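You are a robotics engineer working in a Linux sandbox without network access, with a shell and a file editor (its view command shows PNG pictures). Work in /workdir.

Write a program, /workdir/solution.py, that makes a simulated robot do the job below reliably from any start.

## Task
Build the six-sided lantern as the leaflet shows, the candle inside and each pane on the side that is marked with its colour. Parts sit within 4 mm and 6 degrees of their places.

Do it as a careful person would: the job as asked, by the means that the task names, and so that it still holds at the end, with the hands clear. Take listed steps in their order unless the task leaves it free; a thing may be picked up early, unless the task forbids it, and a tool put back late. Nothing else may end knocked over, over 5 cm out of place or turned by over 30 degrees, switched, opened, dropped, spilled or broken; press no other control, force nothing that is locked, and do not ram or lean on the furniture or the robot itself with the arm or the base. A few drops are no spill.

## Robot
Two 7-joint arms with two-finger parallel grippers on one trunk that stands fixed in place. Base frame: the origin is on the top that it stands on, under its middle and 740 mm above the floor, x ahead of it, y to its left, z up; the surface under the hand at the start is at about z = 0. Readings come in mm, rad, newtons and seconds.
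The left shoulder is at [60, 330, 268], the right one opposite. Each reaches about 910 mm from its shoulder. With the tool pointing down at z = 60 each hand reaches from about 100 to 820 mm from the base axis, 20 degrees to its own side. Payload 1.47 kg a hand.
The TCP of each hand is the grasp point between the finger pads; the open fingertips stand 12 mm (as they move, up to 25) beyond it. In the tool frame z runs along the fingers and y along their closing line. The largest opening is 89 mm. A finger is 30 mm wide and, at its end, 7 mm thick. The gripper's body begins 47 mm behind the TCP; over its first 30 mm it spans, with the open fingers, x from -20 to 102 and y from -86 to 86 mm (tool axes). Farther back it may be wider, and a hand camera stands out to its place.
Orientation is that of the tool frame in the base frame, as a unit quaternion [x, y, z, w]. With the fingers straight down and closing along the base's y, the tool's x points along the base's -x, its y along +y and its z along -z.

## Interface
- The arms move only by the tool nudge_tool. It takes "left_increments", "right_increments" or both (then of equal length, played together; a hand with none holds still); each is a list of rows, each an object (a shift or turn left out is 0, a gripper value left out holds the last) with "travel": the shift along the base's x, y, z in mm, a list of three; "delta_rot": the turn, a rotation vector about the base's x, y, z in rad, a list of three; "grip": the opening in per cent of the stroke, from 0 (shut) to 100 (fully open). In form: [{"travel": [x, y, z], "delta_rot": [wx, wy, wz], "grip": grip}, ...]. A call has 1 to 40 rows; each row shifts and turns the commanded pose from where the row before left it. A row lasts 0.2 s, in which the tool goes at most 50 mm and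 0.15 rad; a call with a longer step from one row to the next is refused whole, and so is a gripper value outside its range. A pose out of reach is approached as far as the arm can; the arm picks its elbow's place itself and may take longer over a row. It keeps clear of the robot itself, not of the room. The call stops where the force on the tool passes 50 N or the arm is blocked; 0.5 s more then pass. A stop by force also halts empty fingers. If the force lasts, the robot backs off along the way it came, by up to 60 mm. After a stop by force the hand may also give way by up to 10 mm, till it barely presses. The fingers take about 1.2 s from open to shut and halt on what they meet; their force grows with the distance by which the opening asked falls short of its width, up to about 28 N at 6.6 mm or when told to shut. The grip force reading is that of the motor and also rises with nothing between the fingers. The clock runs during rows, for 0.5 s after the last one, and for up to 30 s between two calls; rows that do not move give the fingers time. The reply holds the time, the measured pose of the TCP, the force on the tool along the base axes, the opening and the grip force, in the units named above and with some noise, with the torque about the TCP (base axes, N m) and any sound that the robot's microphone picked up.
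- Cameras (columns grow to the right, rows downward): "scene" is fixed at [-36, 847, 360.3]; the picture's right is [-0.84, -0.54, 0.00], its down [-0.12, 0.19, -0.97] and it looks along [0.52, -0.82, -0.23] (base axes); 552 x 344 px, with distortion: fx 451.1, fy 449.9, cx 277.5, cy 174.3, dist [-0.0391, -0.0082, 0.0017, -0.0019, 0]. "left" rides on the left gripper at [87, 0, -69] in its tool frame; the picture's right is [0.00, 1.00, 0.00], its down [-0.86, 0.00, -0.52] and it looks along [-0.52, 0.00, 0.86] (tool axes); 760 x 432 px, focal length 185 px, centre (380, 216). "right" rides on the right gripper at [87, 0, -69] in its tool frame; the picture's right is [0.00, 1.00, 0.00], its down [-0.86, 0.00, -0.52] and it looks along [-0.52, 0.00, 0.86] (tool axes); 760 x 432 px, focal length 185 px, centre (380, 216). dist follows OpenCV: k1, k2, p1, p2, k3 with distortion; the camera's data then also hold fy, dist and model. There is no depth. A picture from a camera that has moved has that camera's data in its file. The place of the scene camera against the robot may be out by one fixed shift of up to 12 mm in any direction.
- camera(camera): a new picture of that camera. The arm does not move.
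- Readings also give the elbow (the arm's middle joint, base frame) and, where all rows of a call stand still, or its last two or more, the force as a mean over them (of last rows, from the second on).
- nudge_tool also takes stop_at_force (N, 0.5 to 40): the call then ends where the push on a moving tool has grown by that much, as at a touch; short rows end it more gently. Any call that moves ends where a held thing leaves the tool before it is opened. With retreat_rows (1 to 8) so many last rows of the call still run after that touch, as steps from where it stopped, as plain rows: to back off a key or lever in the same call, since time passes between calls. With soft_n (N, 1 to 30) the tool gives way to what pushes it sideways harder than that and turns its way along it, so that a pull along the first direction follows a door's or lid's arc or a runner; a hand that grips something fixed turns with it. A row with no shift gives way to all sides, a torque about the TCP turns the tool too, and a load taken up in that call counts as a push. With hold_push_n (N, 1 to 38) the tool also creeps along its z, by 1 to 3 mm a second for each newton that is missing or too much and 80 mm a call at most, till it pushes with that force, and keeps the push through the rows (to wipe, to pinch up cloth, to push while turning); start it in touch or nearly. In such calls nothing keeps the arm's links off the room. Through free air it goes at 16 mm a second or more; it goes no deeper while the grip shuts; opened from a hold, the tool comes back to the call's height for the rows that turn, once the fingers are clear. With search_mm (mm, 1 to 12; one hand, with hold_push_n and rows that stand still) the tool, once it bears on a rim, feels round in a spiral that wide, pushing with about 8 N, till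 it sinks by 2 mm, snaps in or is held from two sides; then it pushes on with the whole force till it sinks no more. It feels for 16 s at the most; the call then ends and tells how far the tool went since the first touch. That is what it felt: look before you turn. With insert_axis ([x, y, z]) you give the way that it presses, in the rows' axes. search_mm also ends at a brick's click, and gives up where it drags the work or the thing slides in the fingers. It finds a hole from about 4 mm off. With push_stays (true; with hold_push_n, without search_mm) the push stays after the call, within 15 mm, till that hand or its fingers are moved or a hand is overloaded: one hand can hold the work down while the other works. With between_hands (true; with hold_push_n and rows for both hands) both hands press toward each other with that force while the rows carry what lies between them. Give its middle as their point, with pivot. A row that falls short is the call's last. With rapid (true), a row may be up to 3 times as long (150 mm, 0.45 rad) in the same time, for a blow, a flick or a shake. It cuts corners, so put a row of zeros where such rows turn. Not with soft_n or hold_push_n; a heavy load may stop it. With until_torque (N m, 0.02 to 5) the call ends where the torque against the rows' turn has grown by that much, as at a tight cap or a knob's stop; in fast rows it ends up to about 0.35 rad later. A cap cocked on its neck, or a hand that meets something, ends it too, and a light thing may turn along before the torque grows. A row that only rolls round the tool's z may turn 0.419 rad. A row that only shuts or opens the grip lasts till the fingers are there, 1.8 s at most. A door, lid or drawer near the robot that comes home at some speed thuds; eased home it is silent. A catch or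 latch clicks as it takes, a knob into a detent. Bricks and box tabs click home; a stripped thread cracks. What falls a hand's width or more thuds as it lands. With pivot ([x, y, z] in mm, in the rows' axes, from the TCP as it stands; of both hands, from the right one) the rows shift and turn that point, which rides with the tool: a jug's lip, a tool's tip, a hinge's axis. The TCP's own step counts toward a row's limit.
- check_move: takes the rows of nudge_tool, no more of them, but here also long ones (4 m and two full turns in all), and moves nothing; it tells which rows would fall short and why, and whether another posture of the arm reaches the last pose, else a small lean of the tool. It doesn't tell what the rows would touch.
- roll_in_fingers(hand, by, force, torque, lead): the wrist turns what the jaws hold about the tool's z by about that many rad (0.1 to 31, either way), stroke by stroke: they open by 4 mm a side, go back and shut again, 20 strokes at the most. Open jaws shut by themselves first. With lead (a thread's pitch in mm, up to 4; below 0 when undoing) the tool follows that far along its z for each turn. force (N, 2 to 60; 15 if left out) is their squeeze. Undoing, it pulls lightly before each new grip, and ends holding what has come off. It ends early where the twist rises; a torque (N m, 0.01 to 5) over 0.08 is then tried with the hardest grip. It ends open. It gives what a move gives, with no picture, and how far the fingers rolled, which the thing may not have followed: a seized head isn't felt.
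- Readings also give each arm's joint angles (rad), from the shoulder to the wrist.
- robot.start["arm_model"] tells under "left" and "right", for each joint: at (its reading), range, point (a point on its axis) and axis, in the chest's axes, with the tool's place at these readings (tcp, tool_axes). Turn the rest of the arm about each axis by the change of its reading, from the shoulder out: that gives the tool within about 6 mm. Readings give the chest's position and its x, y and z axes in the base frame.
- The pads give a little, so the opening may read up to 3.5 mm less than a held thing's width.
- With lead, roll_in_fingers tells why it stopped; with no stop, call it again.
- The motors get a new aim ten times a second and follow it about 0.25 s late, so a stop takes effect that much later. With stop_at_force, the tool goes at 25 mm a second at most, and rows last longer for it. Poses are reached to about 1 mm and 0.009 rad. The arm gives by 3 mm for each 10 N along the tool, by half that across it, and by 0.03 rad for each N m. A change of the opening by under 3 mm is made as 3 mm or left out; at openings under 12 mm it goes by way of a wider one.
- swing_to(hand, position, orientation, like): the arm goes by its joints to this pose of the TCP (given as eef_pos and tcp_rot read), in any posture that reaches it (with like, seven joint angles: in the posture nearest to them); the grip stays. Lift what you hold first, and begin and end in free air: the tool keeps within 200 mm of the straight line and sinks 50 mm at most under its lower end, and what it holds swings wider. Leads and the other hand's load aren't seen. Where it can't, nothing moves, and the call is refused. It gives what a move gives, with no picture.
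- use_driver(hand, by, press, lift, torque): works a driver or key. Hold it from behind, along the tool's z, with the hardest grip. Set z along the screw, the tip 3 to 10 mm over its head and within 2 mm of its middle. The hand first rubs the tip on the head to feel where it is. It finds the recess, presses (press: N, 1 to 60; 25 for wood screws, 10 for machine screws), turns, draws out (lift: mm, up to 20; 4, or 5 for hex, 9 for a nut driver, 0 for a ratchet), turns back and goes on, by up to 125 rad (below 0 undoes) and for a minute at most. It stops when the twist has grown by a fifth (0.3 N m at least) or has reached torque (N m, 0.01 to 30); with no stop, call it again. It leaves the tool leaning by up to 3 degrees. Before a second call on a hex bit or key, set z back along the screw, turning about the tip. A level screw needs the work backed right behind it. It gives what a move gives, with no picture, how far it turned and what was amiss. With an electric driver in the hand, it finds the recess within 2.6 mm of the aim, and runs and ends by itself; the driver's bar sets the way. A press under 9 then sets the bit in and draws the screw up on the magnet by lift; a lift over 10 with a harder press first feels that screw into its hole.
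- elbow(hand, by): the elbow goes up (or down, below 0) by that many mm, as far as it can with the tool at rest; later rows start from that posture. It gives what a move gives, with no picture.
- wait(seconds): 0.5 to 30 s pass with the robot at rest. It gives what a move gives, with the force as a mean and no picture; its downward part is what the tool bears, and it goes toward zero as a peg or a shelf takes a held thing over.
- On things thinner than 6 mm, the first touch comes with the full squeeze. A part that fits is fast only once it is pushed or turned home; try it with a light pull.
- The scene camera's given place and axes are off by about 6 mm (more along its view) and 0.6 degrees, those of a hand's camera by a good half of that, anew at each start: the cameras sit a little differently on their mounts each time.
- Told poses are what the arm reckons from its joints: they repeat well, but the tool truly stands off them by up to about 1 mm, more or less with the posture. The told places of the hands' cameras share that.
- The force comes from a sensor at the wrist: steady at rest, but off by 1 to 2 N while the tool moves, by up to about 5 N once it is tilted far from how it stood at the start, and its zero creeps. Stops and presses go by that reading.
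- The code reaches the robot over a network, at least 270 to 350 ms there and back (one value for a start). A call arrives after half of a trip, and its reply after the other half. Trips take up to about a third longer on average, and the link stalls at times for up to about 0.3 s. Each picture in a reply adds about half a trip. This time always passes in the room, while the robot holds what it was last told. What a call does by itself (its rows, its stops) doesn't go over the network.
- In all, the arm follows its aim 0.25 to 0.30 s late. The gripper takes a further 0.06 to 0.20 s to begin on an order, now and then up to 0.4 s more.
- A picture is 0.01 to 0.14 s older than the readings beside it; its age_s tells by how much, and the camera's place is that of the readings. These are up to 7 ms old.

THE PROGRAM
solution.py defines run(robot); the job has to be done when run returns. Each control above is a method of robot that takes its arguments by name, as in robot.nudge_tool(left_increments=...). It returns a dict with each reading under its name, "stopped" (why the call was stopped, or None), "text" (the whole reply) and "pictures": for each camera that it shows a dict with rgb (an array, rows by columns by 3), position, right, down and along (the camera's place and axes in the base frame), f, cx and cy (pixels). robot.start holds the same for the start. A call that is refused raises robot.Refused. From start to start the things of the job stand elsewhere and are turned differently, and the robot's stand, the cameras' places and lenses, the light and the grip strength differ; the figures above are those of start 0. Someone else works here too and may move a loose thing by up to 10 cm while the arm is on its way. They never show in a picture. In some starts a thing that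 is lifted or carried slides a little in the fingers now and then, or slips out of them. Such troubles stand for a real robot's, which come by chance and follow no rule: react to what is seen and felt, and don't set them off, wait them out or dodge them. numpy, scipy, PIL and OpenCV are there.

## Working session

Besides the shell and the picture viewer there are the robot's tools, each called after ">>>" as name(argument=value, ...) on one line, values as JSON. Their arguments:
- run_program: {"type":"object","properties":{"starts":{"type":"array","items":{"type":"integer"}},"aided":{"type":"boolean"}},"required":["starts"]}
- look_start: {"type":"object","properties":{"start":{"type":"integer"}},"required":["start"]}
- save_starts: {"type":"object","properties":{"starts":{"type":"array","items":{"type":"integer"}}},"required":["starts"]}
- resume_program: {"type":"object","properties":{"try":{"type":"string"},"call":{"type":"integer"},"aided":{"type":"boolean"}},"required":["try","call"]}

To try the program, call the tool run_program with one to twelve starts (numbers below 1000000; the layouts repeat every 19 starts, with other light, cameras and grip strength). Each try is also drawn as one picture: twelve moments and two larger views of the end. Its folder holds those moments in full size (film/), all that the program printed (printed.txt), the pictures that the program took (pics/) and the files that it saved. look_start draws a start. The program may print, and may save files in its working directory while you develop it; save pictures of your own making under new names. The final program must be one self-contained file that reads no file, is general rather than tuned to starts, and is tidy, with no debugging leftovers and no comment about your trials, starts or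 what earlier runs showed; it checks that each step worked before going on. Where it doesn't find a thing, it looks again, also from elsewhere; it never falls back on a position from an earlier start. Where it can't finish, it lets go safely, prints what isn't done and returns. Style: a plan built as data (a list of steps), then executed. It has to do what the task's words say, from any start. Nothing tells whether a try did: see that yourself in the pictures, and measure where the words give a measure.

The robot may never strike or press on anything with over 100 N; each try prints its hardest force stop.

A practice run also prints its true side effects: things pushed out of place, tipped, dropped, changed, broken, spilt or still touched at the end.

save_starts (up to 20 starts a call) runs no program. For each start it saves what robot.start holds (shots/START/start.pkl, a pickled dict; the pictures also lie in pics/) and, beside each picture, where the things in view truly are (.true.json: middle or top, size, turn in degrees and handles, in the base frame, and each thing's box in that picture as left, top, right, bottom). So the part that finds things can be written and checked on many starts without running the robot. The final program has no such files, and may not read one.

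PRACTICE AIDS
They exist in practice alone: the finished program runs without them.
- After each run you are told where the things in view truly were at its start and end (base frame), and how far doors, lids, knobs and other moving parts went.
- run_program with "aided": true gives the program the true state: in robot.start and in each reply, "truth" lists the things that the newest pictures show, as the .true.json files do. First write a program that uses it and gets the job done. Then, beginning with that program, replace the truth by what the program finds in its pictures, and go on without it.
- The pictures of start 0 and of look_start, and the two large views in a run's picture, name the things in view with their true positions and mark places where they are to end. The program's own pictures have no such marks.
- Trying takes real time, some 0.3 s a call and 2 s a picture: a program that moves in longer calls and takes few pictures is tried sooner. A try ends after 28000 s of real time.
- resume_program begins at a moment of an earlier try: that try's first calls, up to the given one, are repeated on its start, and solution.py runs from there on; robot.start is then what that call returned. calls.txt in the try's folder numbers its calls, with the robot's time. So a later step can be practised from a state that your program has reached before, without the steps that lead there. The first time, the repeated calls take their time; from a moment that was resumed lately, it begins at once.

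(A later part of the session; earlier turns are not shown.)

```bash
cd /workdir && cat src/f_world.py
```

```text
# ---------------------------------------------------------------- what stands on the table

@dataclass
class Kind:
    name: str
    shape: Shape            # as it is seen from close by
    standing: Shape         # as it is seen on a plinth or holder
    rough: Shape            # as it is seen when it may lie anyhow
    tone: str
    rolls: bool
    period: int             # the turn after which it is the same again
    grip: float             # the TCP's height above its foot
    width: float            # what the jaws close on
    opening: float          # the jaws' gap on the way in
    turns: dict             # the headings that the hand may have against it, each with its cost
    tries: list             # rounds of shifts along and across the hand, and turns, with which it is offered to a seat
    lying_grips: range      # how far from its foot it may be picked up when it lies
    low_grip: float         # up to where such a grip leaves room for the other hand


ANY_TURN = dict.fromkeys(range(0, 360, 15), 0)
GROOVE_IN_SIGHT = {30: 0, 60: 0, 90: 40, -30: 0, -60: 0, -90: 40}       # at a right angle the jaws may twist a post
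POST_TURNS = {**GROOVE_IN_SIGHT, **dict.fromkeys((0, 120, 150, 180, -150, -120), 60)}


def in_rounds(*offsets):
    """Rounds of tries. Each begins at the place that is seen; the later ones go on with two offsets, both ways."""
    both_ways = [tuple(sign * value for value in offset) for offset in offsets for sign in (1, -1)]
    return [2 * [(0, 0, 0)]] + [[(0, 0, 0)] + both_ways[k:k + 4] for k in range(0, len(both_ways), 4)]


SHIFTS = in_rounds((1.2, 0, 0), (0, 1.2, 0), (2.5, 0, 0), (0, 2.5, 0), (4, 0, 0))
TWISTS = in_rounds((2.5, 0, 0), (0, 0, 4), (0, 0, 8), (0, 2, 0), (2.5, 0, 4), (2.5, 0, -4), (0, 0, 12), (5, 0, 0))
KINDS = {kind.name: kind for kind in (
    Kind("candle", CANDLE, CANDLE, CANDLE, "pale", rolls=True, period=45, grip=42, width=38, opening=62,
         turns=ANY_TURN, tries=SHIFTS, lying_grips=range(0, 45, 11), low_grip=0),
    Kind("post", POST, standing_post_shape(), round_post_shape(), "brass", rolls=True, period=360, grip=107, width=18,
         opening=36, turns=POST_TURNS, tries=TWISTS, lying_grips=range(11, 122, 11), low_grip=55),
    Kind("pane", PANE, loose_pane_shape(), PANE, "glass", rolls=False, period=180, grip=90, width=4, opening=22,
         turns={0: 0, 180: 0}, tries=SHIFTS, lying_grips=range(10, 99, 11), low_grip=43),
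    Kind("roof", ROOF, ROOF, ROOF, "brass", rolls=False, period=60, grip=95, width=20.4, opening=45,
         turns=ANY_TURN, tries=SHIFTS, lying_grips=range(0), low_grip=0))}

# A place for a part on a thing, and how far the part sinks into it.
Seat = namedtuple("Seat", "thing local depth")


class Part:
    """A part of the kit. It lies at its local place on a thing, or is on its way."""

    def __init__(self, kind, home):
        self.kind, self.home = KINDS[kind], home
        self.colour, self.thing, self.local = None, None, None
        self.fitted, self.in_doubt, self.failures, self.evidence = False, False, 0, 0.0
        self.left_at, self.missed_at = None, []         # where a hand last had it, and where grips on it failed
        self.laid_at = []                               # where it has been set down on the table
        self.searches = 0                               # how often it has been looked for since it was last touched
        self.views = []                                 # those that show it, if it has gone astray
        self.move_to(home.thing, home.local)

    def move_to(self, thing, local=None):
        if self.thing:
            self.thing.parts.remove(self)
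        self.thing, self.local = thing, local
        if thing:
            thing.parts.append(self)

    @property
    def at(self):
        return self.thing.at @ self.local

    @property
    def middle(self):
        return self.at @ place(*self.kind.rough.filling.mean(0))

    @property
    def tone(self):
        return self.colour or self.kind.tone


class Thing:
    """What stands on the table as one: a plinth or holder with the parts in it, or a part by itself."""

    def __init__(self, name, body, period):
        self.name, self.body, self.period = name, body, period
        self.at, self.parts = None, []
        self.freedom = np.array([1, 1, 0, 0, 0, period > 0], float)

    def shape(self, without=None):
        shape = Shape().add(self.body, np.eye(4))
        for part in self.parts:
            if part is not without:
                shape.add(part.kind.standing, part.local)
        return shape


class Table:
    def __init__(self):
        self.plinth = Thing("plinth", plinth_shape(), 60)
        self.ground = Thing("table", Shape(), 0)            # bears the parts that have gone astray
        self.ground.at = np.eye(4)
        self.things, self.parts, self.marks = [self.plinth], [], None
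        for thing, kind, slots, depth in ((Thing("roof", Shape(), 60), "roof", [np.eye(4)], 0),
                                          (Thing("post holder", POST_HOLDER, 180), "post", POST_SLOTS, TENON),
                                          (Thing("pane holder", PANE_HOLDER, 180), "pane", PANE_SLOTS, 16),
                                          (Thing("candle", Shape(), 0), "candle", [np.eye(4)], 0)):
            self.things.append(thing)
            self.parts += [Part(kind, Seat(thing, slot, depth)) for slot in slots]

    def shape(self, without=None):
        """All that has been found, in the base frame, but for one thing or part."""
        shape = Shape()
        for thing in self.things + [self.ground]:
            if thing.at is not None and thing is not without:
                shape.add(thing.shape(without), thing.at)
        return shape

    @property
    def span(self):
        """From where to where along y the kit stands; beyond that the table may end, or there may be a wall."""
        middles = [thing.at[1, 3] for thing in self.things]
        return min(middles) - 100, max(middles) + 80

    def overhang(self, points):
        return abs(points[:, 1] - points[:, 1].clip(*self.span)).max()

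    def spare(self, kind, colour=None):
        """The parts of that kind and colour which are not yet in the lantern."""
        return [part for part in self.parts
                if not part.fitted and part.kind.name == kind and colour in (None, part.colour)]

    def free_seats(self, step):
        """The step's seats that are still empty; of the sides, the one with its mark next to the last part."""
        fitted = [part for part in self.plinth.parts if part.fitted]
        places = [at for k, at in enumerate(step.seats) if not step.colour or self.marks[k] == step.colour]
        places = [at for at in places if all(part.kind.name != step.kind or gap(part.local, at) > 5 for part in fitted)]
        if step.colour:
            places = [min(places, key=lambda at: gap(at, fitted[-1].local))]
        return [Seat(self.plinth, at, step.depth) for at in places]

    def search(self, views, thing, near=False, calibrated=True):
        """The best fit of a thing to the views, anywhere or near its last place; None if none is good.

        Before the cameras are calibrated it is fitted to one view only, in which it may seem to float or be sunk.
        """
        shape, others = thing.shape(), self.shape(without=thing)
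        area, yaws = WORK_AREA, np.arange(0, max(thing.period, 5), 5)
        if near:
            area = thing.at[:2, 3] + np.array([[-140], [140]])
            yaws = yaw_of(thing.at) + (np.arange(-45, 46, 5) if thing.period else yaws)
        freedom, found = thing.freedom + [0, 0, 0.5 * (not calibrated), 0, 0, 0], []
        for at in likely_places(views, shape, area, yaws):
            best = best_views(views, shape, at, others, 2 if calibrated else 1)
            one = fit_in_turn(best, shape, snap(best[:1], shape, [at], others, 8 * thing.freedom), others, freedom)
            if one.share > 0.65 and one.count >= 30:
                edge_match = one.share * one.count / (one.count + 50)
                found.append((edge_match + colour_match(best, shape, one.at, others), one))
        return max(found, key=lambda pair: pair[0])[1] if found else None

    def track(self, view, thing, load):
        """Brings a thing's place up to date from one view, and tells whether it was seen."""
        shape, others = thing.shape(), self.shape(without=thing).add(load, view.tool)
        found = fit([view], shape, snap([view], shape, [thing.at], others, 7 * thing.freedom, toll=2), others,
                    4 * thing.freedom)
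        if found.share > (0.6 if thing.period else 0.45) and found.count >= 15:
            thing.at = found.at
        return thing.at is found.at or not shape.solids

    def locate(self, views, part, guesses):
        """The best fit of a single part to the views, near one of these places; the earlier ones are likelier."""
        shape, others = part.kind.shape, self.shape(without=part)
        freedom = np.array([1, 1, 3, 2, 2, 2 * (part.kind.name != "candle")])
        starts = [snap(views, shape, [at], others, [0, 0, 2, 0, 0, 0]) for at in guesses]
        fits = [fit(views, shape, at, others, freedom) for at in starts]
        return fits[np.argmax([found.share - 0.02 * k for k, found in enumerate(fits)])]

    def sits(self, views, part):
        """Whether the views show the part down in its seat."""
        found = self.locate(views, part, [raised(part.at, z) for z in range(0, 17, 4)])
        miss = untwist(inverse(part.at) @ found.at)
        colour = colour_votes(views, [part.tone], apply(part.at, part.kind.rough.filling), self.shape(without=part))[0]
        return found.share > 0.65 and colour > 0.25 and np.linalg.norm(miss[:3]) < 3.5 and np.linalg.norm(miss[3:]) < 5

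    def find_seated(self, views, part, seats):
        """Tells whether the views show a part in one of these seats, and notes that."""
        for seat in seats:
            part.move_to(seat.thing, seat.local)
            found, before = self.search(views, seat.thing, near=seat.depth > 0), seat.thing.at
            seat.thing.at = found.at if found else before
            if self.sits(best_views(views, part.kind.shape, part.at, self.shape(without=part), 3), part):
                part.fitted = seat.thing is self.plinth
                return True
            seat.thing.at = seat.thing.at if seat.depth else before
        part.move_to(None)
        return False

    def find_stray(self, views, part, seats, least_worth):
        """Tells whether the views show a part anywhere and anyhow, perhaps askew in a seat, and notes that."""
        kind, others = part.kind, self.shape(without=part)
        known = [other for other in self.parts if other.thing and other is not part]
        maps = [unexplained(view, part, known) for view in views]
        spots = [apply(seat.thing.at @ seat.local, kind.rough.corners.mean(0)) for seat in seats]
        spots += blobs(views, maps, part.left_at)
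        trials = [fill_blob(views, maps, kind.rough, spot, aloft) for spot, aloft in product(spots, (2, 150))]
        most, found = max(votes for _, votes in trials), []
        for at, votes in trials:
            if votes > 0:
                best = best_views(views, kind.rough, at, others)
                found.append((fit_loose(best, kind, at, others), best, 0.2 * votes / most))

        def worth(one):
            return worth_of(*one[:2], part, others) + one[2]

        found = [(best_nearby(*one[:2], part, others), *one[1:]) for one in sorted(found, key=worth)[-2:]]
        best = max(found, key=worth, default=None)
        if best and worth(best) > least_worth and best[0].share > 0.6:
            self.note_stray(part, best[1], best[0].at)
        return part.thing is self.ground

    def note_stray(self, part, views, at):
        part.views, points, others = views, part.kind.rough.filling, self.shape(without=part)
        at = levelled(views, part.kind.rough, at, others)
        if part.kind.name == "post" and lean_of(at) < 60:
            at = turned_by_grooves(views, at, others)
        lifted = [raised(at, by) for by in np.arange(0, 6, 0.5)]
        sunk = [-min(others.clearance(apply(at, points)).min(), apply(at, points)[:, 2].min(), 0) for at in lifted]
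        part.move_to(self.ground, lifted[np.argmin(sunk + 0.1 * np.arange(len(sunk)))])

    def track_stray(self, view, part):
        """Brings a stray part's place up to date with one more view, and tells whether that shows it."""
        views, others = part.views[-5:] + [view], self.shape(without=part)
        at = fit_loose(views, part.kind, part.at, others, reaches=(2.5, 1.5, 1, 1)).at
        self.note_stray(part, views, at)
        return fit([view], part.kind.rough, at, others, np.ones(6), reaches=(1.5, 1)).share > 0.4

    def read_grooves(self, view):
        """A post stands in its slot either way round; the notches in its top tell which."""
        for post in self.parts:
            if post.kind.name == "post" and post.thing is post.home.thing:
                if view.shows(apply(post.at, np.vstack(NOTCHES)), Shape(), self.shape(without=post)).all():
                    post.evidence += notch_contrast(view, post.at)
                if post.evidence < 0:
                    post.local, post.evidence = post.local @ place(yaw=180), -post.evidence
                    post.home = post.home._replace(local=post.home.local @ place(yaw=180))

    def read_colours(self, views):
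        """Reads the colours of the plinth's marks and of the panes, and tells whether they are all clear."""
        panes = self.spare("pane")
        marks = [apply(self.plinth.at @ place(yaw=60 * k + 30), MARK) for k in range(6)]
        faces = [(apply(pane.at, PANE_FACE), self.shape(without=pane)) for pane in panes]
        others = self.shape(without=self.plinth)
        self.marks = two_of_each([colour_votes(views, MARK_TONES, mark, others) for mark in marks])
        colours = two_of_each([colour_votes(views, COLOURS, *face) for face in faces])
        if not (self.marks and colours):
            return False
        for k, (pane, colour) in enumerate(zip(panes, colours)):
            pane.colour = colour
            self.plinth.body.patch(MARK_TONES[COLOURS.index(self.marks[k])], apply(place(yaw=60 * k + 30), MARK))
        return True


# ---------------------------------------------------------------- choosing a grip

# In the part's frame: the tool's place and the direction from which it comes. A grip serves to "seat" the part, to
# "pass" it to the other hand, or only to "move" it to where there is more room.
Grip = namedtuple("Grip", "tool out across purpose width opening cost")
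Way = namedtuple("Way", "hand part grip seat joints path")
CAMERA_HOUSING = block(np.linspace(62, 106, 5), np.linspace(-24, 24, 5), np.linspace(-150, -56, 9))
TILTS = {0: 0, -10: 25, -20: 60, -30: 110, -36: 170, 10: 40, 20: 80}
WRIST_RANGE = 140.0
OTHER_SHOULDER_ROOM = 235.0
BASE_REACH = 105.0          # the leaflet stands at least this far behind the middle of the plinth or a holder


def grips_from_above(part):
    kind, up = part.kind, np.array([0, 0, 1])
    for (turn, turn_cost), (tilt, tilt_cost) in product(kind.turns.items(), TILTS.items()):
        tool = tool_at([0, 0, kind.grip], turn) @ nodded(tilt)
        yield Grip(tool, up, False, "seat", kind.width, kind.opening, turn_cost + tilt_cost)
        for shift in (0, 7, -7, 14, -14, 21, -21) if kind.name == "pane" and part.thing.name == "table" else ():
            yield Grip(place(shift, 0, 16) @ tool, up, False, "move", kind.width, 14, 400 + 3 * abs(shift) + tilt_cost)


def grips_from_across(part):
    """Grips on a part that lies, with the fingertips no deeper than what it lies on."""
    kind, length = part.kind, part.kind.rough.corners[:, 2].max()
    for reverse, from_foot, tilt, play in product((False, True), kind.lying_grips, (0, 20, 40, -20), (18, 9)):
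        end, height = (end_for_end(np.eye(4), length), length - from_foot) if reverse else (np.eye(4), from_foot)
        passes = tilt == 0 and height <= kind.low_grip and (kind.name == "pane" or not reverse)
        cost = 300 + kind.low_grip - height if passes else 600 + abs(from_foot - np.mean(kind.lying_grips))
        cost += 2 * abs(tilt) + 8 * (18 - play)
        (x, y, _), up = (part.at @ end)[2, :3], part.at[2, :3]
        for turn in np.degrees(np.arctan2(y, x)) + np.arange(-30, 31, 15) if kind.rolls else range(0, 360, 90):
            depth, width, _ = np.ptp(apply(place(yaw=-turn), kind.rough.corners), axis=0)
            tips = [depth / 2 - min(depth, 35) + 16 * abs(np.sin(np.radians(tilt))), 0, height + 12 * np.sign(tilt)]
            tool = end @ place(yaw=turn) @ tool_at(tips, 0) @ nodded(90 + tilt) @ place(z=-finger_length(width))
            out = unit(up - up @ tool[:3, 1] * tool[:3, 1])
            yield Grip(tool, out, True, "pass" if passes else "move", width, width + play, cost)


@cache
def whole_hand(opening):
    return gripper_shape(opening).solid(CAMERA_HOUSING)


def room_for(hand_shape, tool, obstacles):
    """How near the hand at that place comes to these points; below 0 where they are inside it."""
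    points = apply(inverse(tool), obstacles)
    points = points[(points[:, 2] < 45) & (np.linalg.norm(points, axis=1) < 220)]
    return hand_shape.clearance(points).min(initial=99)


def crowding(hand_shape, tool, obstacles):
    """The cost of coming nearer to the obstacles than is comfortable."""
    room = room_for(hand_shape, tool, obstacles)
    return 40 * max(0.0, 8 - room) + 120 * max(0.0, -1 - room)


def kit_points(table, part):
    """Points on all the kit but this part."""
    shape = table.shape(without=part)
    others = [apply(other.at, other.kind.rough.filling) for other in table.parts if other.thing and other is not part]
    return np.vstack([shape.edges[::2, 0], shape.corners, *others])


def robot_points(hands):
    """Points on the robot's columns."""
    columns = [(*hand.shoulder, 70) for hand in hands] + [(0, 0, 45)]
    return np.vstack([ring(radius, z) + [x, y, 0] for x, y, radius in columns for z in range(10, 340, 25)])


def leaflet_points(table, at, reach):
    """Points on the leaflet if it stood as near as it can behind something of that reach at this place."""
    x, y = at[:2, 3]
    foot = max(x + reach, LEAFLET_FOOT, (table.plinth.at[0, 3] + BASE_REACH) * (abs(y - table.plinth.at[1, 3]) < 150))
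    wall = block([foot], y + np.arange(-150, 151, 20), range(0, 260, 20))
    return wall + np.outer(wall[:, 2], [0.5, 0, 0])


def room_points(table, part, hands):
    """Points on the robot, on a hand that holds the part out, and on the leaflet behind the part and the plinth."""
    return np.vstack([robot_points(hands), *(apply(hand.at, CAMERA_HOUSING) for hand in hands if hand.part),
                      leaflet_points(table, part.at, 100 if part.kind.name == "roof" else 55),
                      leaflet_points(table, table.plinth.at, BASE_REACH)])


def is_blocked(hand_shape, tool, kit, solids):
    """Whether the hand at that place would be in the table or in the kit."""
    corners = apply(tool, hand_shape.corners)
    return min(corners[:, 2].min(), solids.clearance(corners).min(), room_for(hand_shape, tool, kit)) < -1.5


def grips_by_cost(table, part, seats, hands):
    """All the ways to get the part from where it is to one of the seats, the most comfortable first."""
    astray, kit, solids = part.thing is table.ground, kit_points(table, part), table.shape(without=part)
    obstacles = np.vstack([kit, room_points(table, part, hands)])
    at_seat = np.vstack([kit[kit[:, 2] < POST_TOP + 20], robot_points(hands),
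                         leaflet_points(table, seats[0].thing.at, BASE_REACH)])
    turned = [seat._replace(local=seat.local @ place(yaw=yaw))
              for seat in seats for yaw in range(0, 360, part.kind.period)]
    found = []
    for grip in [*grips_from_above(part), *(grips_from_across(part) if astray else ())]:
        start, opened, shut = part.at @ grip.tool, whole_hand(round(grip.opening) - 3), whole_hand(round(grip.width))
        if min(-start[2, 2], part.at[2, :3] @ grip.out) < 0.55:
            continue
        stages = [(opened, 2), (shut, 2), (opened, 20), (opened, 45)]
        if astray and any(is_blocked(shape, backed_off(part, grip, by), kit, solids) for shape, by in stages):
            continue
        start_cost = grip.cost + crowding(opened, start, obstacles) + lean_of(start) * (1 + 2 * astray)
        start_cost += 150 * sum(abs(untwist(inverse(start) @ at)).max() < 8 for at in part.missed_at)
        for hand, other in (hands, hands[::-1]):
            if grip.purpose != "seat":
                seat, end = None, hand.level(0) if grip.purpose == "pass" else at_height(start, TRAVEL_HEIGHT)
                shoulder_room = max(hand.polar(seat.thing.at @ seat.local)[0] for seat in seats)
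            else:
                seat = min(turned, key=lambda seat: abs(hand.wrist(seat.thing.at @ seat.local @ grip.tool)))
                end = seat.thing.at @ seat.local @ grip.tool
                shoulder_room = other.polar(end)[0]
            wrist = max(abs(hand.wrist(at)) for at in (start, end))
            awkward = wrist > WRIST_RANGE or min(shoulder_room, other.polar(start)[0]) < OTHER_SHOULDER_ROOM
            if not hand.part and (astray or not awkward):
                reach = max(hand.polar(start)[0] - other.polar(start)[0], 0) + 0.2 * hand.polar(end)[0]
                end_cost = max(crowding(shape, end, at_seat) for shape in (opened, shut))
                cost = start_cost + end_cost + 0.5 * wrist + reach + 400 * awkward
                found.append((cost, hand, grip, seat, end))
    return sorted(found, key=lambda way: way[0])


def backed_off(part, grip, by):
    """The tool's place that far from the grip, on the line along which it comes."""
    return part.at @ place(*by * grip.out) @ grip.tool


def ways(table, part, seats, hands, highest_cost=2500):
    """Yields the grips that an arm can carry through, with a liking for those which keep its elbow tucked in."""
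    options, given = grips_by_cost(table, part, seats, hands), set()
    trials = [(option[0] + toll, k, room) for k, option in enumerate(options) for room, toll in EXTRA_ROOMS.items()]
    for cost, k, extra_room in sorted(trials)[:500]:
        _, hand, grip, seat, end = options[k]
        near = backed_off(part, grip, 75)
        over = at_height(near, max(TRAVEL_HEIGHT, near[2, 3] + 30))
        path = [over] + straight(over, near, 60) + [backed_off(part, grip, 0), near, over]
        onward = hand.route(over, end, step=70, turn=25) if seat else []
        joints = hand.posture(path + onward, extra_room) if cost < highest_cost and k not in given else None
        if joints is not None:
            given.add(k)
            yield Way(hand, part, grip, seat, joints, path if any(one.part for one in hands) else path + onward)


def clear_places(table, hand, hands):
    """Yields places for the tool at which the part that it holds rests on the table, the roomiest first.

    A lying part should not point at the shoulder, or the wrist could not turn far enough to stand it up.
    """
    x, _, z = hand.held[:3, 2]
    nod = nodded(wrap(np.degrees(np.arctan2(z, x)) + 90 * (not hand.grasp.across), 180))
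    load, fingers = apply(hand.held, hand.part.kind.rough.filling[::4]), whole_hand(round(hand.grasp.opening)).corners
    obstacles, found = cKDTree(np.vstack([kit_points(table, hand.part), robot_points(hands)])[:, :2]), []
    for radius, azimuth, wrist in product(range(260, 560, 20), range(-40, 80, 5), range(-120, 121, 30)):
        outward = place(yaw=-hand.side * azimuth)[:2, 0]
        tool = tool_at(hand.shoulder + radius * outward, 180 + wrist - hand.side * azimuth, 0) @ nod
        part = apply(tool, load)
        points = np.vstack([part, apply(tool, fingers)])
        if 170 < points[:, 0].min() and points[:, 0].max() < LEAFLET_FOOT:
            room = min(obstacles.query(points[:, :2])[0].min(), 45)
            cost = 0.02 * gap(tool, hand.at) + 0.03 * abs(wrist) + 20 * ((tool @ hand.held)[:2, 2] @ outward < -0.2)
            cost += 15 * any(gap(tool, at) < 60 for at in hand.part.laid_at) + 0.4 * table.overhang(part)
            found.append((cost - room, raised(tool, -points[:, 2].min())))
    for _, tool in sorted(found, key=lambda one: one[0]):
        if hand.posture(straight(at_height(tool, TRAVEL_HEIGHT), tool, 70)) is not None:
            yield tool


def level_room(points, obstacles):
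    """How much room these points have on average, seen from above."""
    return np.minimum(cKDTree(obstacles[:, :2]).query(points[:, :2])[0], 45).mean()


def shoves(table, part, hands):
    """Yields ways to shove a part that cannot be gripped to where it has more room, the most promising first."""
    body, solids, kit = apply(part.at, part.kind.rough.filling), table.shape(without=part), kit_points(table, part)
    obstacles, middle = np.vstack([kit, room_points(table, part, hands)]), body.mean(0)
    finger, found = whole_hand(0), []
    least = min(solids.clearance(body).min(), 0) - 2
    stances = [tool_at([0, 0, 16 * abs(np.sin(np.radians(tilt)))], turn) @ nodded(tilt) @ place(z=-finger_length(0))
               for turn, tilt in product(range(0, 360, 90), (0, -25, 25, 45))]
    for bearing, length in product(range(0, 360, 15), (45, 75, 110)):
        along = place(yaw=bearing)[:3, 0]
        if any(solids.clearance(body + by * along).min() < least for by in range(15, length + 1, 15)):
            continue
        if middle[0] + length * along[0] < 130:
            continue
        shoved = body + length * along
        gain = level_room(shoved, obstacles) - 0.05 * length - 0.2 * table.overhang(shoved)
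        for tip, aside in product({1, DECK + 3, max(1, middle[2] - 10)}, (0, -12, 12)):
            track = place(*middle[:2], tip, bearing) @ place(y=aside)
            ahead = apply(inverse(track), body)
            ahead = ahead[(abs(ahead[:, 1]) < 10) & (ahead[:, 2] > 1)]
            for stance in stances if len(ahead) else ():
                start = track @ place(ahead[:, 0].min() - 26) @ stance
                tried = sum(gap(start, at) < 20 for at in part.missed_at)
                cost = 0.1 * abs(aside) + 0.03 * abs(tip - middle[2]) + 0.15 * lean_of(start) + 30 * tried
                found.append((cost - gain, start, along, length))
    for _, start, along, length in sorted(found, key=lambda one: one[0]):
        line = [frame(start[:3, :3], start[:3, 3] + by * along) for by in np.linspace(0, length + 15, 6)]
        meets = min(room_for(finger, at, body) for at in line[1:4]) < -0.5 < room_for(finger, start, body) - 3
        if meets and not any(is_blocked(finger, at, obstacles, solids) for at in line + [raised(start, 40)]):
            path = [at_height(line[0], TRAVEL_HEIGHT), *line, at_height(line[-1], TRAVEL_HEIGHT)]
            for hand in sorted(hands, key=lambda hand: abs(hand.polar(start)[0] - 380)):
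                joints = hand.posture(path) if abs(hand.wrist(start)) < WRIST_RANGE else None
                if joints is not None:
                    yield Way(hand, part, None, None, joints, path)
```

```bash
cd /workdir && cat src/g_job.py
```

```text
# ---------------------------------------------------------------- the job

# The leaflet's steps: which part goes in, its possible places on the plinth, and how far it sinks in there.
Step = namedtuple("Step", "kind colour seats depth")
PLAN = [Step("candle", None, [place(z=RECESS_FLOOR)], DECK - RECESS_FLOOR),
        *[Step("post", None, SOCKETS, TENON)] * 6,
        *[Step("pane", colour, SIDES, POST_TOP - DECK) for colour in 2 * COLOURS],
        Step("roof", None, [place(z=POST_TOP - ROOF_SKIRT)], ROOF_SKIRT)]
MOVES, PATIENCE = 30, 3000  # the most moves and seconds that are spent on one step

# Where the hands go to look over the table: x, y, z and heading. The further rounds serve if something is missing.
LOOK_OUTS = [[(460, -260, 330, 190), (450, 180, 330, 180), (420, 450, 330, 200), (450, -50, 330, 180)],
             [(300, -200, 300, 150), (330, 300, 300, 240), (480, 330, 300, 120), (330, 60, 300, 200)],
             [(450, -150, 300, 260), (450, 80, 300, 100), (300, 450, 300, 150), (280, -50, 300, 230)]]
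PASSING_LOOKS = [(50, 110), (110, 0), (0, 0)]                                # the wrist's turn and the way aside
CALIBRATION_LOOKS = [(100, 280), (100, 170), (0, 170), (-100, 170)]         # the wrist's turn and the height


class Builder:
    def __init__(self, robot):
        self.readings = dict(robot.start)
        self.hands = Hand(robot, "left", self.readings), Hand(robot, "right", self.readings)
        self.table = Table()

    def other(self, hand):
        return self.hands[hand is self.hands[0]]

    def make_room(self, hand, path):
        """Takes the other hand out of the way of this one's path, unless it is holding a part out."""
        other = self.other(hand)
        aside = np.clip(260 + max(other.side * at[1, 3] for at in path), 0, 460)
        if other.side * other.at[1, 3] < aside - 15 and not other.part:
            other.swing([other.aside(max(aside, 330))])

    def bring(self, hand, path, joints=None):
        """Swings an empty hand to the beginning of a path."""
        self.make_room(hand, path)
        hand.swing(path, joints)

    def look_over(self, look_outs):
        """Views from these places, each with the hand that took it."""
        views = []
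        for x, y, z, heading in look_outs:
            hand = self.hands[y < 0]
            self.bring(hand, [tool_at([x, y, z], heading)])
            views.append((hand, hand.look()))
        return views

    def look_round(self, spot):
        """Views of a spot from three sides, as far as the nearer hand gets there."""
        spot = place(spot[0, 3], np.clip(spot[1, 3], *self.table.span))
        hand, views = min(self.hands, key=lambda hand: abs(hand.polar(spot)[0] - 380)), []
        for wrist in (100, 0, -100):
            try:
                self.bring(hand, [hand.looking_at(spot, wrist, TRAVEL_HEIGHT)])
                views.append(hand.look())
            except Trouble:
                continue
        return views

    def survey(self):
        """Finds the kit, calibrates both cameras on the plinth, and reads the colours."""
        table, seen, calibrated = self.table, [], False
        for look_outs in LOOK_OUTS:
            seen += self.look_over(look_outs)
            if not calibrated:
                found = table.search([view for _, view in seen], table.plinth, calibrated=False)
                if not found:
                    continue
                table.plinth.at, calibrated = at_height(found.at, 0), True
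                seen += [(hand, view) for hand in self.hands[::-1] for view in self.calibrate(hand)]
                for hand, view in seen:
                    view.mount = hand.mount
            views = [view for _, view in seen]
            for thing in table.things:
                if thing.at is None:
                    found = table.search(views, thing)
                    thing.at = found and found.at
            if all(thing.at is not None for thing in table.things) and table.read_colours(views):
                for view in views:
                    table.read_grooves(view)
                return
        missing = [thing.name for thing in table.things if thing.at is None]
        raise Trouble(f"not found: {', '.join(missing)}" if missing else "the colours cannot be told apart")

    def calibrate(self, hand):
        """Works out how the hand's camera sits on its mount from views round the plinth, and returns these."""
        plinth = self.table.plinth
        for _ in range(3):
            self.bring(hand, [hand.looking_at(plinth.at, *look) for look in CALIBRATION_LOOKS])
            sightings = []
            for look in CALIBRATION_LOOKS:
                hand.follow(hand.arc(hand.at, hand.looking_at(plinth.at, *look)))
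                view = hand.look()
                found = self.table.search([view], plinth, near=True, calibrated=False)
                if found:
                    plinth.at = at_height(found.at, 0)
                    sightings.append((view, found.at))
            found = len(sightings) > 2 and fit_mount(sightings, plinth.body)
            if found and found.share > 0.7:
                hand.mount, plinth.at = sightings[0][0].mount, found.at
                return [view for view, _ in sightings]
        raise Trouble(f"the {hand.name} camera gives no clear view of the plinth")

    def watch(self, hand, thing, wary=True):
        """Takes a look that brings the held part's place and the thing's up to date, and tells whether all is well.

        If either has moved much, the hand leaves its place to find out how.
        """
        view = hand.look()
        if hand.part and hand.has_slid(view, self.table.shape()) and wary:
            self.inspect(hand)
            return False
        load = Shape().add(hand.part.kind.shape, hand.held) if hand.part else Shape()
        if thing and not self.table.track(view, thing, load):
            self.find_again(hand, thing)
            return False
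        if not hand.part:
            self.table.read_grooves(view)
        return True

    def find_again(self, hand, thing):
        """Looks for a thing that is no longer where it was, from above and from both sides."""
        hand.rise()
        above, views = hand.at, []
        for aside in (0, 110, -110):
            try:
                hand.travel(place(y=hand.side * aside) @ above)
            except Trouble:
                continue
            views.append(hand.look())
            found = self.table.search(views, thing, near=True)
            if found:
                thing.at = found.at
                return
        raise Trouble(f"the {thing.name} is out of sight")

    def inspect(self, hand):
        """Shows the held part to the other hand's camera, which sees from the side how it sits between the pads."""
        other, part = self.other(hand), hand.part
        spot = MEETING + [0, hand.side * 55, 60]
        hand.travel(place(*spot, 180 - heading_of(hand.at)) @ frame(hand.at[:3, :3], np.zeros(3)))
        path = [other.aside()] + other.arc(other.aside(), other.level(130))
        other.swing(path)
        other.follow(path)
        views = [hand.look(), other.look()]
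        other.withdraw()
        if not hand.holds():
            raise Trouble("it slipped out of the fingers")
        held = fit_from_two_sides(views, part, inverse(hand.grasp.tool))
        if held is not None:
            seemed = fit_in_hand(views[0], part, held, self.table.shape())
            hand.hold(held, held if seemed is None else seemed)

    def approach(self, options):
        """Brings a hand to the beginning of the first of these ways that is open, and returns that way."""
        for way in islice(options, 20):
            with suppress(Trouble):
                self.bring(way.hand, way.path, way.joints)
                if way.hand.can_follow(way.path):
                    return way
        raise NoWay("no hand gets at it")

    def close_in(self, way):
        """Goes to the part and closes on it, unless a closer look calls for another way; tells whether it did."""
        hand, part, grip, planned = way.hand, way.part, way.grip, way.part.at
        for back in (max(200 - (planned @ grip.tool)[2, 3], 75) if lean_of(planned) < 15 else 75, 50):
            hand.glide(backed_off(part, grip, back), grip.opening)
            if part.thing is not self.table.ground:
                if not self.watch(hand, part.thing):
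                    return False
            elif not self.table.track_stray(hand.look(), part):
                raise Trouble("it is not where it was seen")
            if abs(untwist(inverse(planned) @ part.at)).max() > 15:
                hand.rise()
                return False
        hand.settle(backed_off(part, grip, 45), within=1.0)
        if not hand.close_on(backed_off(part, grip, 0), part.at[:3, :3] @ grip.out, grip):
            raise Trouble("the fingers did not get hold of it")
        return True

    def take(self, way):
        """Picks the part up, out of the other hand if that has it; tells whether it did."""
        hand, part, grip = way.hand, way.part, way.grip
        try:
            if not self.close_in(way):
                return False
        except Trouble:
            part.missed_at.append(backed_off(part, grip, 0))
            raise
        miss, out = (inverse(hand.at) @ backed_off(part, grip, 0))[:3, 3], part.at[:3, :3] @ grip.out
        hand.part, part.in_doubt, part.searches = part, True, 0
        hand.hold(place(miss[0], 0, miss[2]) @ inverse(grip.tool))
        part.move_to(None)
        if self.other(hand).part:
            self.other(hand).let_go()
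            self.other(hand).withdraw()
        stopped = hand.shift(25 * out, 5)
        if stopped:
            raise Trouble(stopped)
        hand.rise(step=15)
        return True

    def pass_over(self, giver, seats):
        """Holds a part upright that was picked up lying, and takes it by its top with the other hand.

        Returns the way on: to one of the seats if that is easy, or else back to the part's holder.
        """
        taker, part, table = self.other(giver), giver.part, self.table
        self.make_room(giver, [giver.level(0)])
        giver.travel(giver.level(130))
        giver.glide(giver.level(0))
        spot, views = giver.at @ giver.held, [giver.look()]
        looks = [place(y=taker.side * aside) @ taker.looking_at(spot, wrist, MEETING[2] + 190)
                 for wrist, aside in PASSING_LOOKS]
        self.bring(taker, looks)
        for look in looks:
            taker.follow(taker.arc(taker.at, look))
            views.append(taker.look())
        held = fit_from_two_sides(views, part, giver.held) if giver.holds() else None
        if held is None:
            raise Trouble("it is not seen in the fingers")
        giver.hold(held)
        at, table.ground.body = views[0].tool @ held, views[0].gripper
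        with suppress(NoWay):
            table.note_stray(part, views, end_for_end(at, PANE_HEIGHT) if part.colour and at[2, 2] < 0 else at)
            for _ in range(3):
                options = chain(ways(table, part, seats, self.hands, 700), ways(table, part, [part.home], self.hands))
                way = self.approach(way for way in options if way.seat)
                if self.take(way):
                    table.ground.body = Shape()
                    return way
        raise Trouble("the other hand cannot take it")

    def offer(self, hand, seat, along, across, turn):
        """One try to push the held part into its seat, a little off the place that is seen; tells if it went in."""
        hides_seat = hand.part.kind.name == "roof"

        def goal():
            at = seat.thing.at @ seat.local @ place(yaw=turn) @ inverse(hand.held)
            return frame(np.eye(3), place(yaw=heading_of(at))[:3, :2] @ [along, across]) @ at

        def stand_point():
            radius = hand.polar(goal())[0]
            about_shoulder = place(*hand.shoulder, yaw=hand.side * np.degrees(120 * hides_seat / radius))
            return at_height(about_shoulder @ inverse(place(*hand.shoulder)) @ goal(), TRAVEL_HEIGHT)

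        for wary in (True, True, False, False):
            hand.travel(stand_point())
            if not self.watch(hand, seat.thing, wary):
                continue
            hand.travel(at_height(goal(), TRAVEL_HEIGHT))
            if not hand.lower(raised(goal(), seat.depth + 10), 25):
                self.inspect(hand)
            elif self.watch(hand, None if hides_seat else seat.thing, wary):
                break
        else:
            raise Trouble("it cannot be lined up with its place")
        hand.settle(raised(goal(), seat.depth + 10))
        near_enough = np.clip(seat.depth / 3, 4, 7)
        short = hand.push_home(goal(), seat.depth)
        if short is not None and near_enough < short < seat.depth - 5:
            short = hand.push_home(goal(), seat.depth)
        if not hand.holds():
            raise Trouble("it slipped out of the fingers")
        if short is not None and short < near_enough:
            return True
        hand.shift([0, 0, max(10, goal()[2, 3] + seat.depth + 10 - hand.at[2, 3])], 4)
        return False

    def put(self, hand, seat):
        """Puts the held part into a seat and lets go of it. Between the rounds of tries it is inspected."""
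        part = hand.part
        for count, offsets in enumerate(part.kind.tries if seat.thing is self.table.plinth else part.kind.tries[:2]):
            if count:
                self.inspect(hand)
            if any(self.offer(hand, seat, *offset) for offset in offsets):
                hand.let_go()
                part.move_to(seat.thing, seat.local)
                hand.shift([0, 0, 60], 10)
                return
        raise Trouble("it does not go into its place")

    def confirm(self, hand, part):
        """Looks at a part that has been let go of, from up to three sides, till it is seen to sit in its place."""
        spot, heading, inward = hand.at[:3, 3], heading_of(hand.at), -np.sign(hand.wrist(hand.at))
        for turn in (60, 100, 140):
            hand.travel(tool_at(spot, heading + inward * turn))
            view = hand.look()
            if self.table.track(view, part.thing, Shape()) and self.table.sits([view], part):
                part.fitted = True
                return
        raise Trouble("it is not seen to sit in its place")

    def lay_down(self, hand):
        """Sets the held part down on the table where it has most room."""
        for goal in islice(clear_places(self.table, hand, self.hands), 0, 100, 10):
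            with suppress(Trouble):
                self.make_room(hand, [goal])
                hand.travel(raised(goal, 50))
                hand.part.laid_at.append(goal)
                break
        if hand.holds():
            hand.feel_down(hand.at[2, 3], 4, 4)
        hand.let_go()

    def free_hands(self):
        """Leaves both hands empty, upright and above the kit. A held part goes back to its holder if it can."""
        self.table.ground.body = Shape()
        for hand in sorted(self.hands, key=lambda hand: hand.part is not None):
            if hand.part:
                hand.part.move_to(None)
            if hand.part and hand.holds() and not hand.grasp.across:
                with suppress(Trouble):
                    self.make_room(hand, [hand.part.home.thing.at])
                    self.put(hand, hand.part.home)
            if hand.part and hand.holds():
                self.lay_down(hand)
            elif hand.part:
                hand.let_go()
            hand.withdraw()
            hand.rise(step=15)

    def look_for(self, part, seats):
        """Finds out where a part is after a mishap: back in its holder, in one of its seats, or astray."""
        self.free_hands()
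        spot = part.left_at = part.middle if part.thing else part.left_at
        seats = [part.home] + [seat for seat in seats if gap(spot, seat.thing.at @ seat.local) < 40]
        views = self.look_round(spot)
        if not (views and self.table.find_seated(views, part, seats)):
            for look_outs, least_worth in zip(LOOK_OUTS, (1.0, 0.9, 0.8)):
                views += [view for _, view in self.look_over(look_outs)]
                if self.table.find_seated(views, part, seats) or self.table.find_stray(views, part, seats, least_worth):
                    break
        part.in_doubt, part.searches = False, part.searches + 1

    def fetch(self, part, seats):
        """Takes a part to one of the seats, or at least out of a tight spot."""
        way = self.approach(ways(self.table, part, seats, self.hands))
        if self.take(way):
            way = self.pass_over(way.hand, seats) if way.grip.purpose == "pass" else way
            if way.seat:
                self.put(way.hand, way.seat)
            if part.thing is self.table.plinth:
                self.confirm(way.hand, part)

    def shove(self, part):
        """Shoves a stray part gently with shut fingers to where it has more room."""
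        way = self.approach(shoves(self.table, part, self.hands))
        hand, start, end = way.hand, way.path[1], way.path[-2]
        part.in_doubt, part.searches = True, 0
        part.missed_at.append(start)
        hand.glide(at_height(start, 170), opening=0)
        hand.settle(at_height(start, 165), within=1.0)
        if hand.feel_down(hand.at[2, 3] - start[2, 3] + 3, 4, 4):
            hand.shift([0, 0, 1], 1)
        if hand.at[2, 3] > start[2, 3] + 8:
            raise Trouble("the fingers do not get down beside it")
        along = end[:3, 3] - start[:3, 3]
        hand.feel(along, 4, 4)
        hand.shift(-6 * unit(along), 3)

    def moves(self, part, step, turn):
        """Yields what may be done next with a part, each with its rank.

        The steps take their turns, but a part gone astray comes first. If it is hemmed in on its holder, the others
        there do. It is shoved if there is no grip for it, or if grips keep failing.
        """
        seats, astray = self.table.free_seats(step), part.thing is self.table.ground
        if part.in_doubt or part.searches < 3 and (astray or not part.thing):
            yield (-1 if part.in_doubt else 4,), part, partial(self.look_for, part, seats)
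        if part.thing:
            nearness = min(hand.polar(part.at)[0] for hand in self.hands)
            yield (0 if astray else 2, turn, part.failures, nearness), part, partial(self.fetch, part, seats)
        if astray and part.kind.lying_grips:
            hemmed_in, often_missed = gap(part.middle, part.home.thing.at) < 80, len(part.missed_at) % 3 == 2
            yield (3 if hemmed_in else -0.5 if often_missed else 1,), part, partial(self.shove, part)

    def make_move(self, moves):
        """Makes the best of the moves for which there is a way, and returns the part that it concerned."""
        for _, part, act in sorted(moves, key=lambda move: move[0]):
            try:
                act()
            except NoWay:
                continue
            except Trouble as trouble:
                print(f"{name_of(part.colour, part.kind.name)}: {trouble}")
                part.in_doubt = True
            return part
        raise Trouble("no hand gets at the next part")

    def advance(self, steps):
        """Works at these steps till one is done, and returns it."""
        step_of = {part: step for step in steps[::-1] for part in self.table.spare(step.kind, step.colour)}
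        deadline = self.readings["time_s"] + PATIENCE
        for _ in range(MOVES):
            part = self.make_move(move for part, step in step_of.items()
                                  for move in self.moves(part, step, steps.index(step)))
            if part.fitted:
                return step_of[part]
            if self.readings["time_s"] > deadline:
                break
            part.failures += 1
        raise Trouble(f"no {steps[0].kind} can be got into its place")

    def stand_clear(self):
        """Lets go of what is still held, and takes both hands up and aside."""
        for act in (self.free_hands, *(partial(hand.swing, [hand.aside()]) for hand in self.hands)):
            try:
                act()
            except (Trouble, self.hands[0].robot.Refused) as trouble:
                print(trouble)


def name_of(colour, kind):
    return f"{colour} {kind}" if colour else kind


def run(robot):
    builder, to_do = Builder(robot), list(PLAN)
    try:
        builder.survey()
        while to_do:
            to_do.remove(builder.advance([step for step in to_do if step.kind == to_do[0].kind]))
    except (Trouble, robot.Refused) as trouble:
        print(f"Stopped: {trouble}.")
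    builder.stand_clear()
    left = ", ".join(name_of(step.colour, step.kind) for step in to_do)
    print(f"Not done: {left}." if to_do else "The lantern is built.")
```

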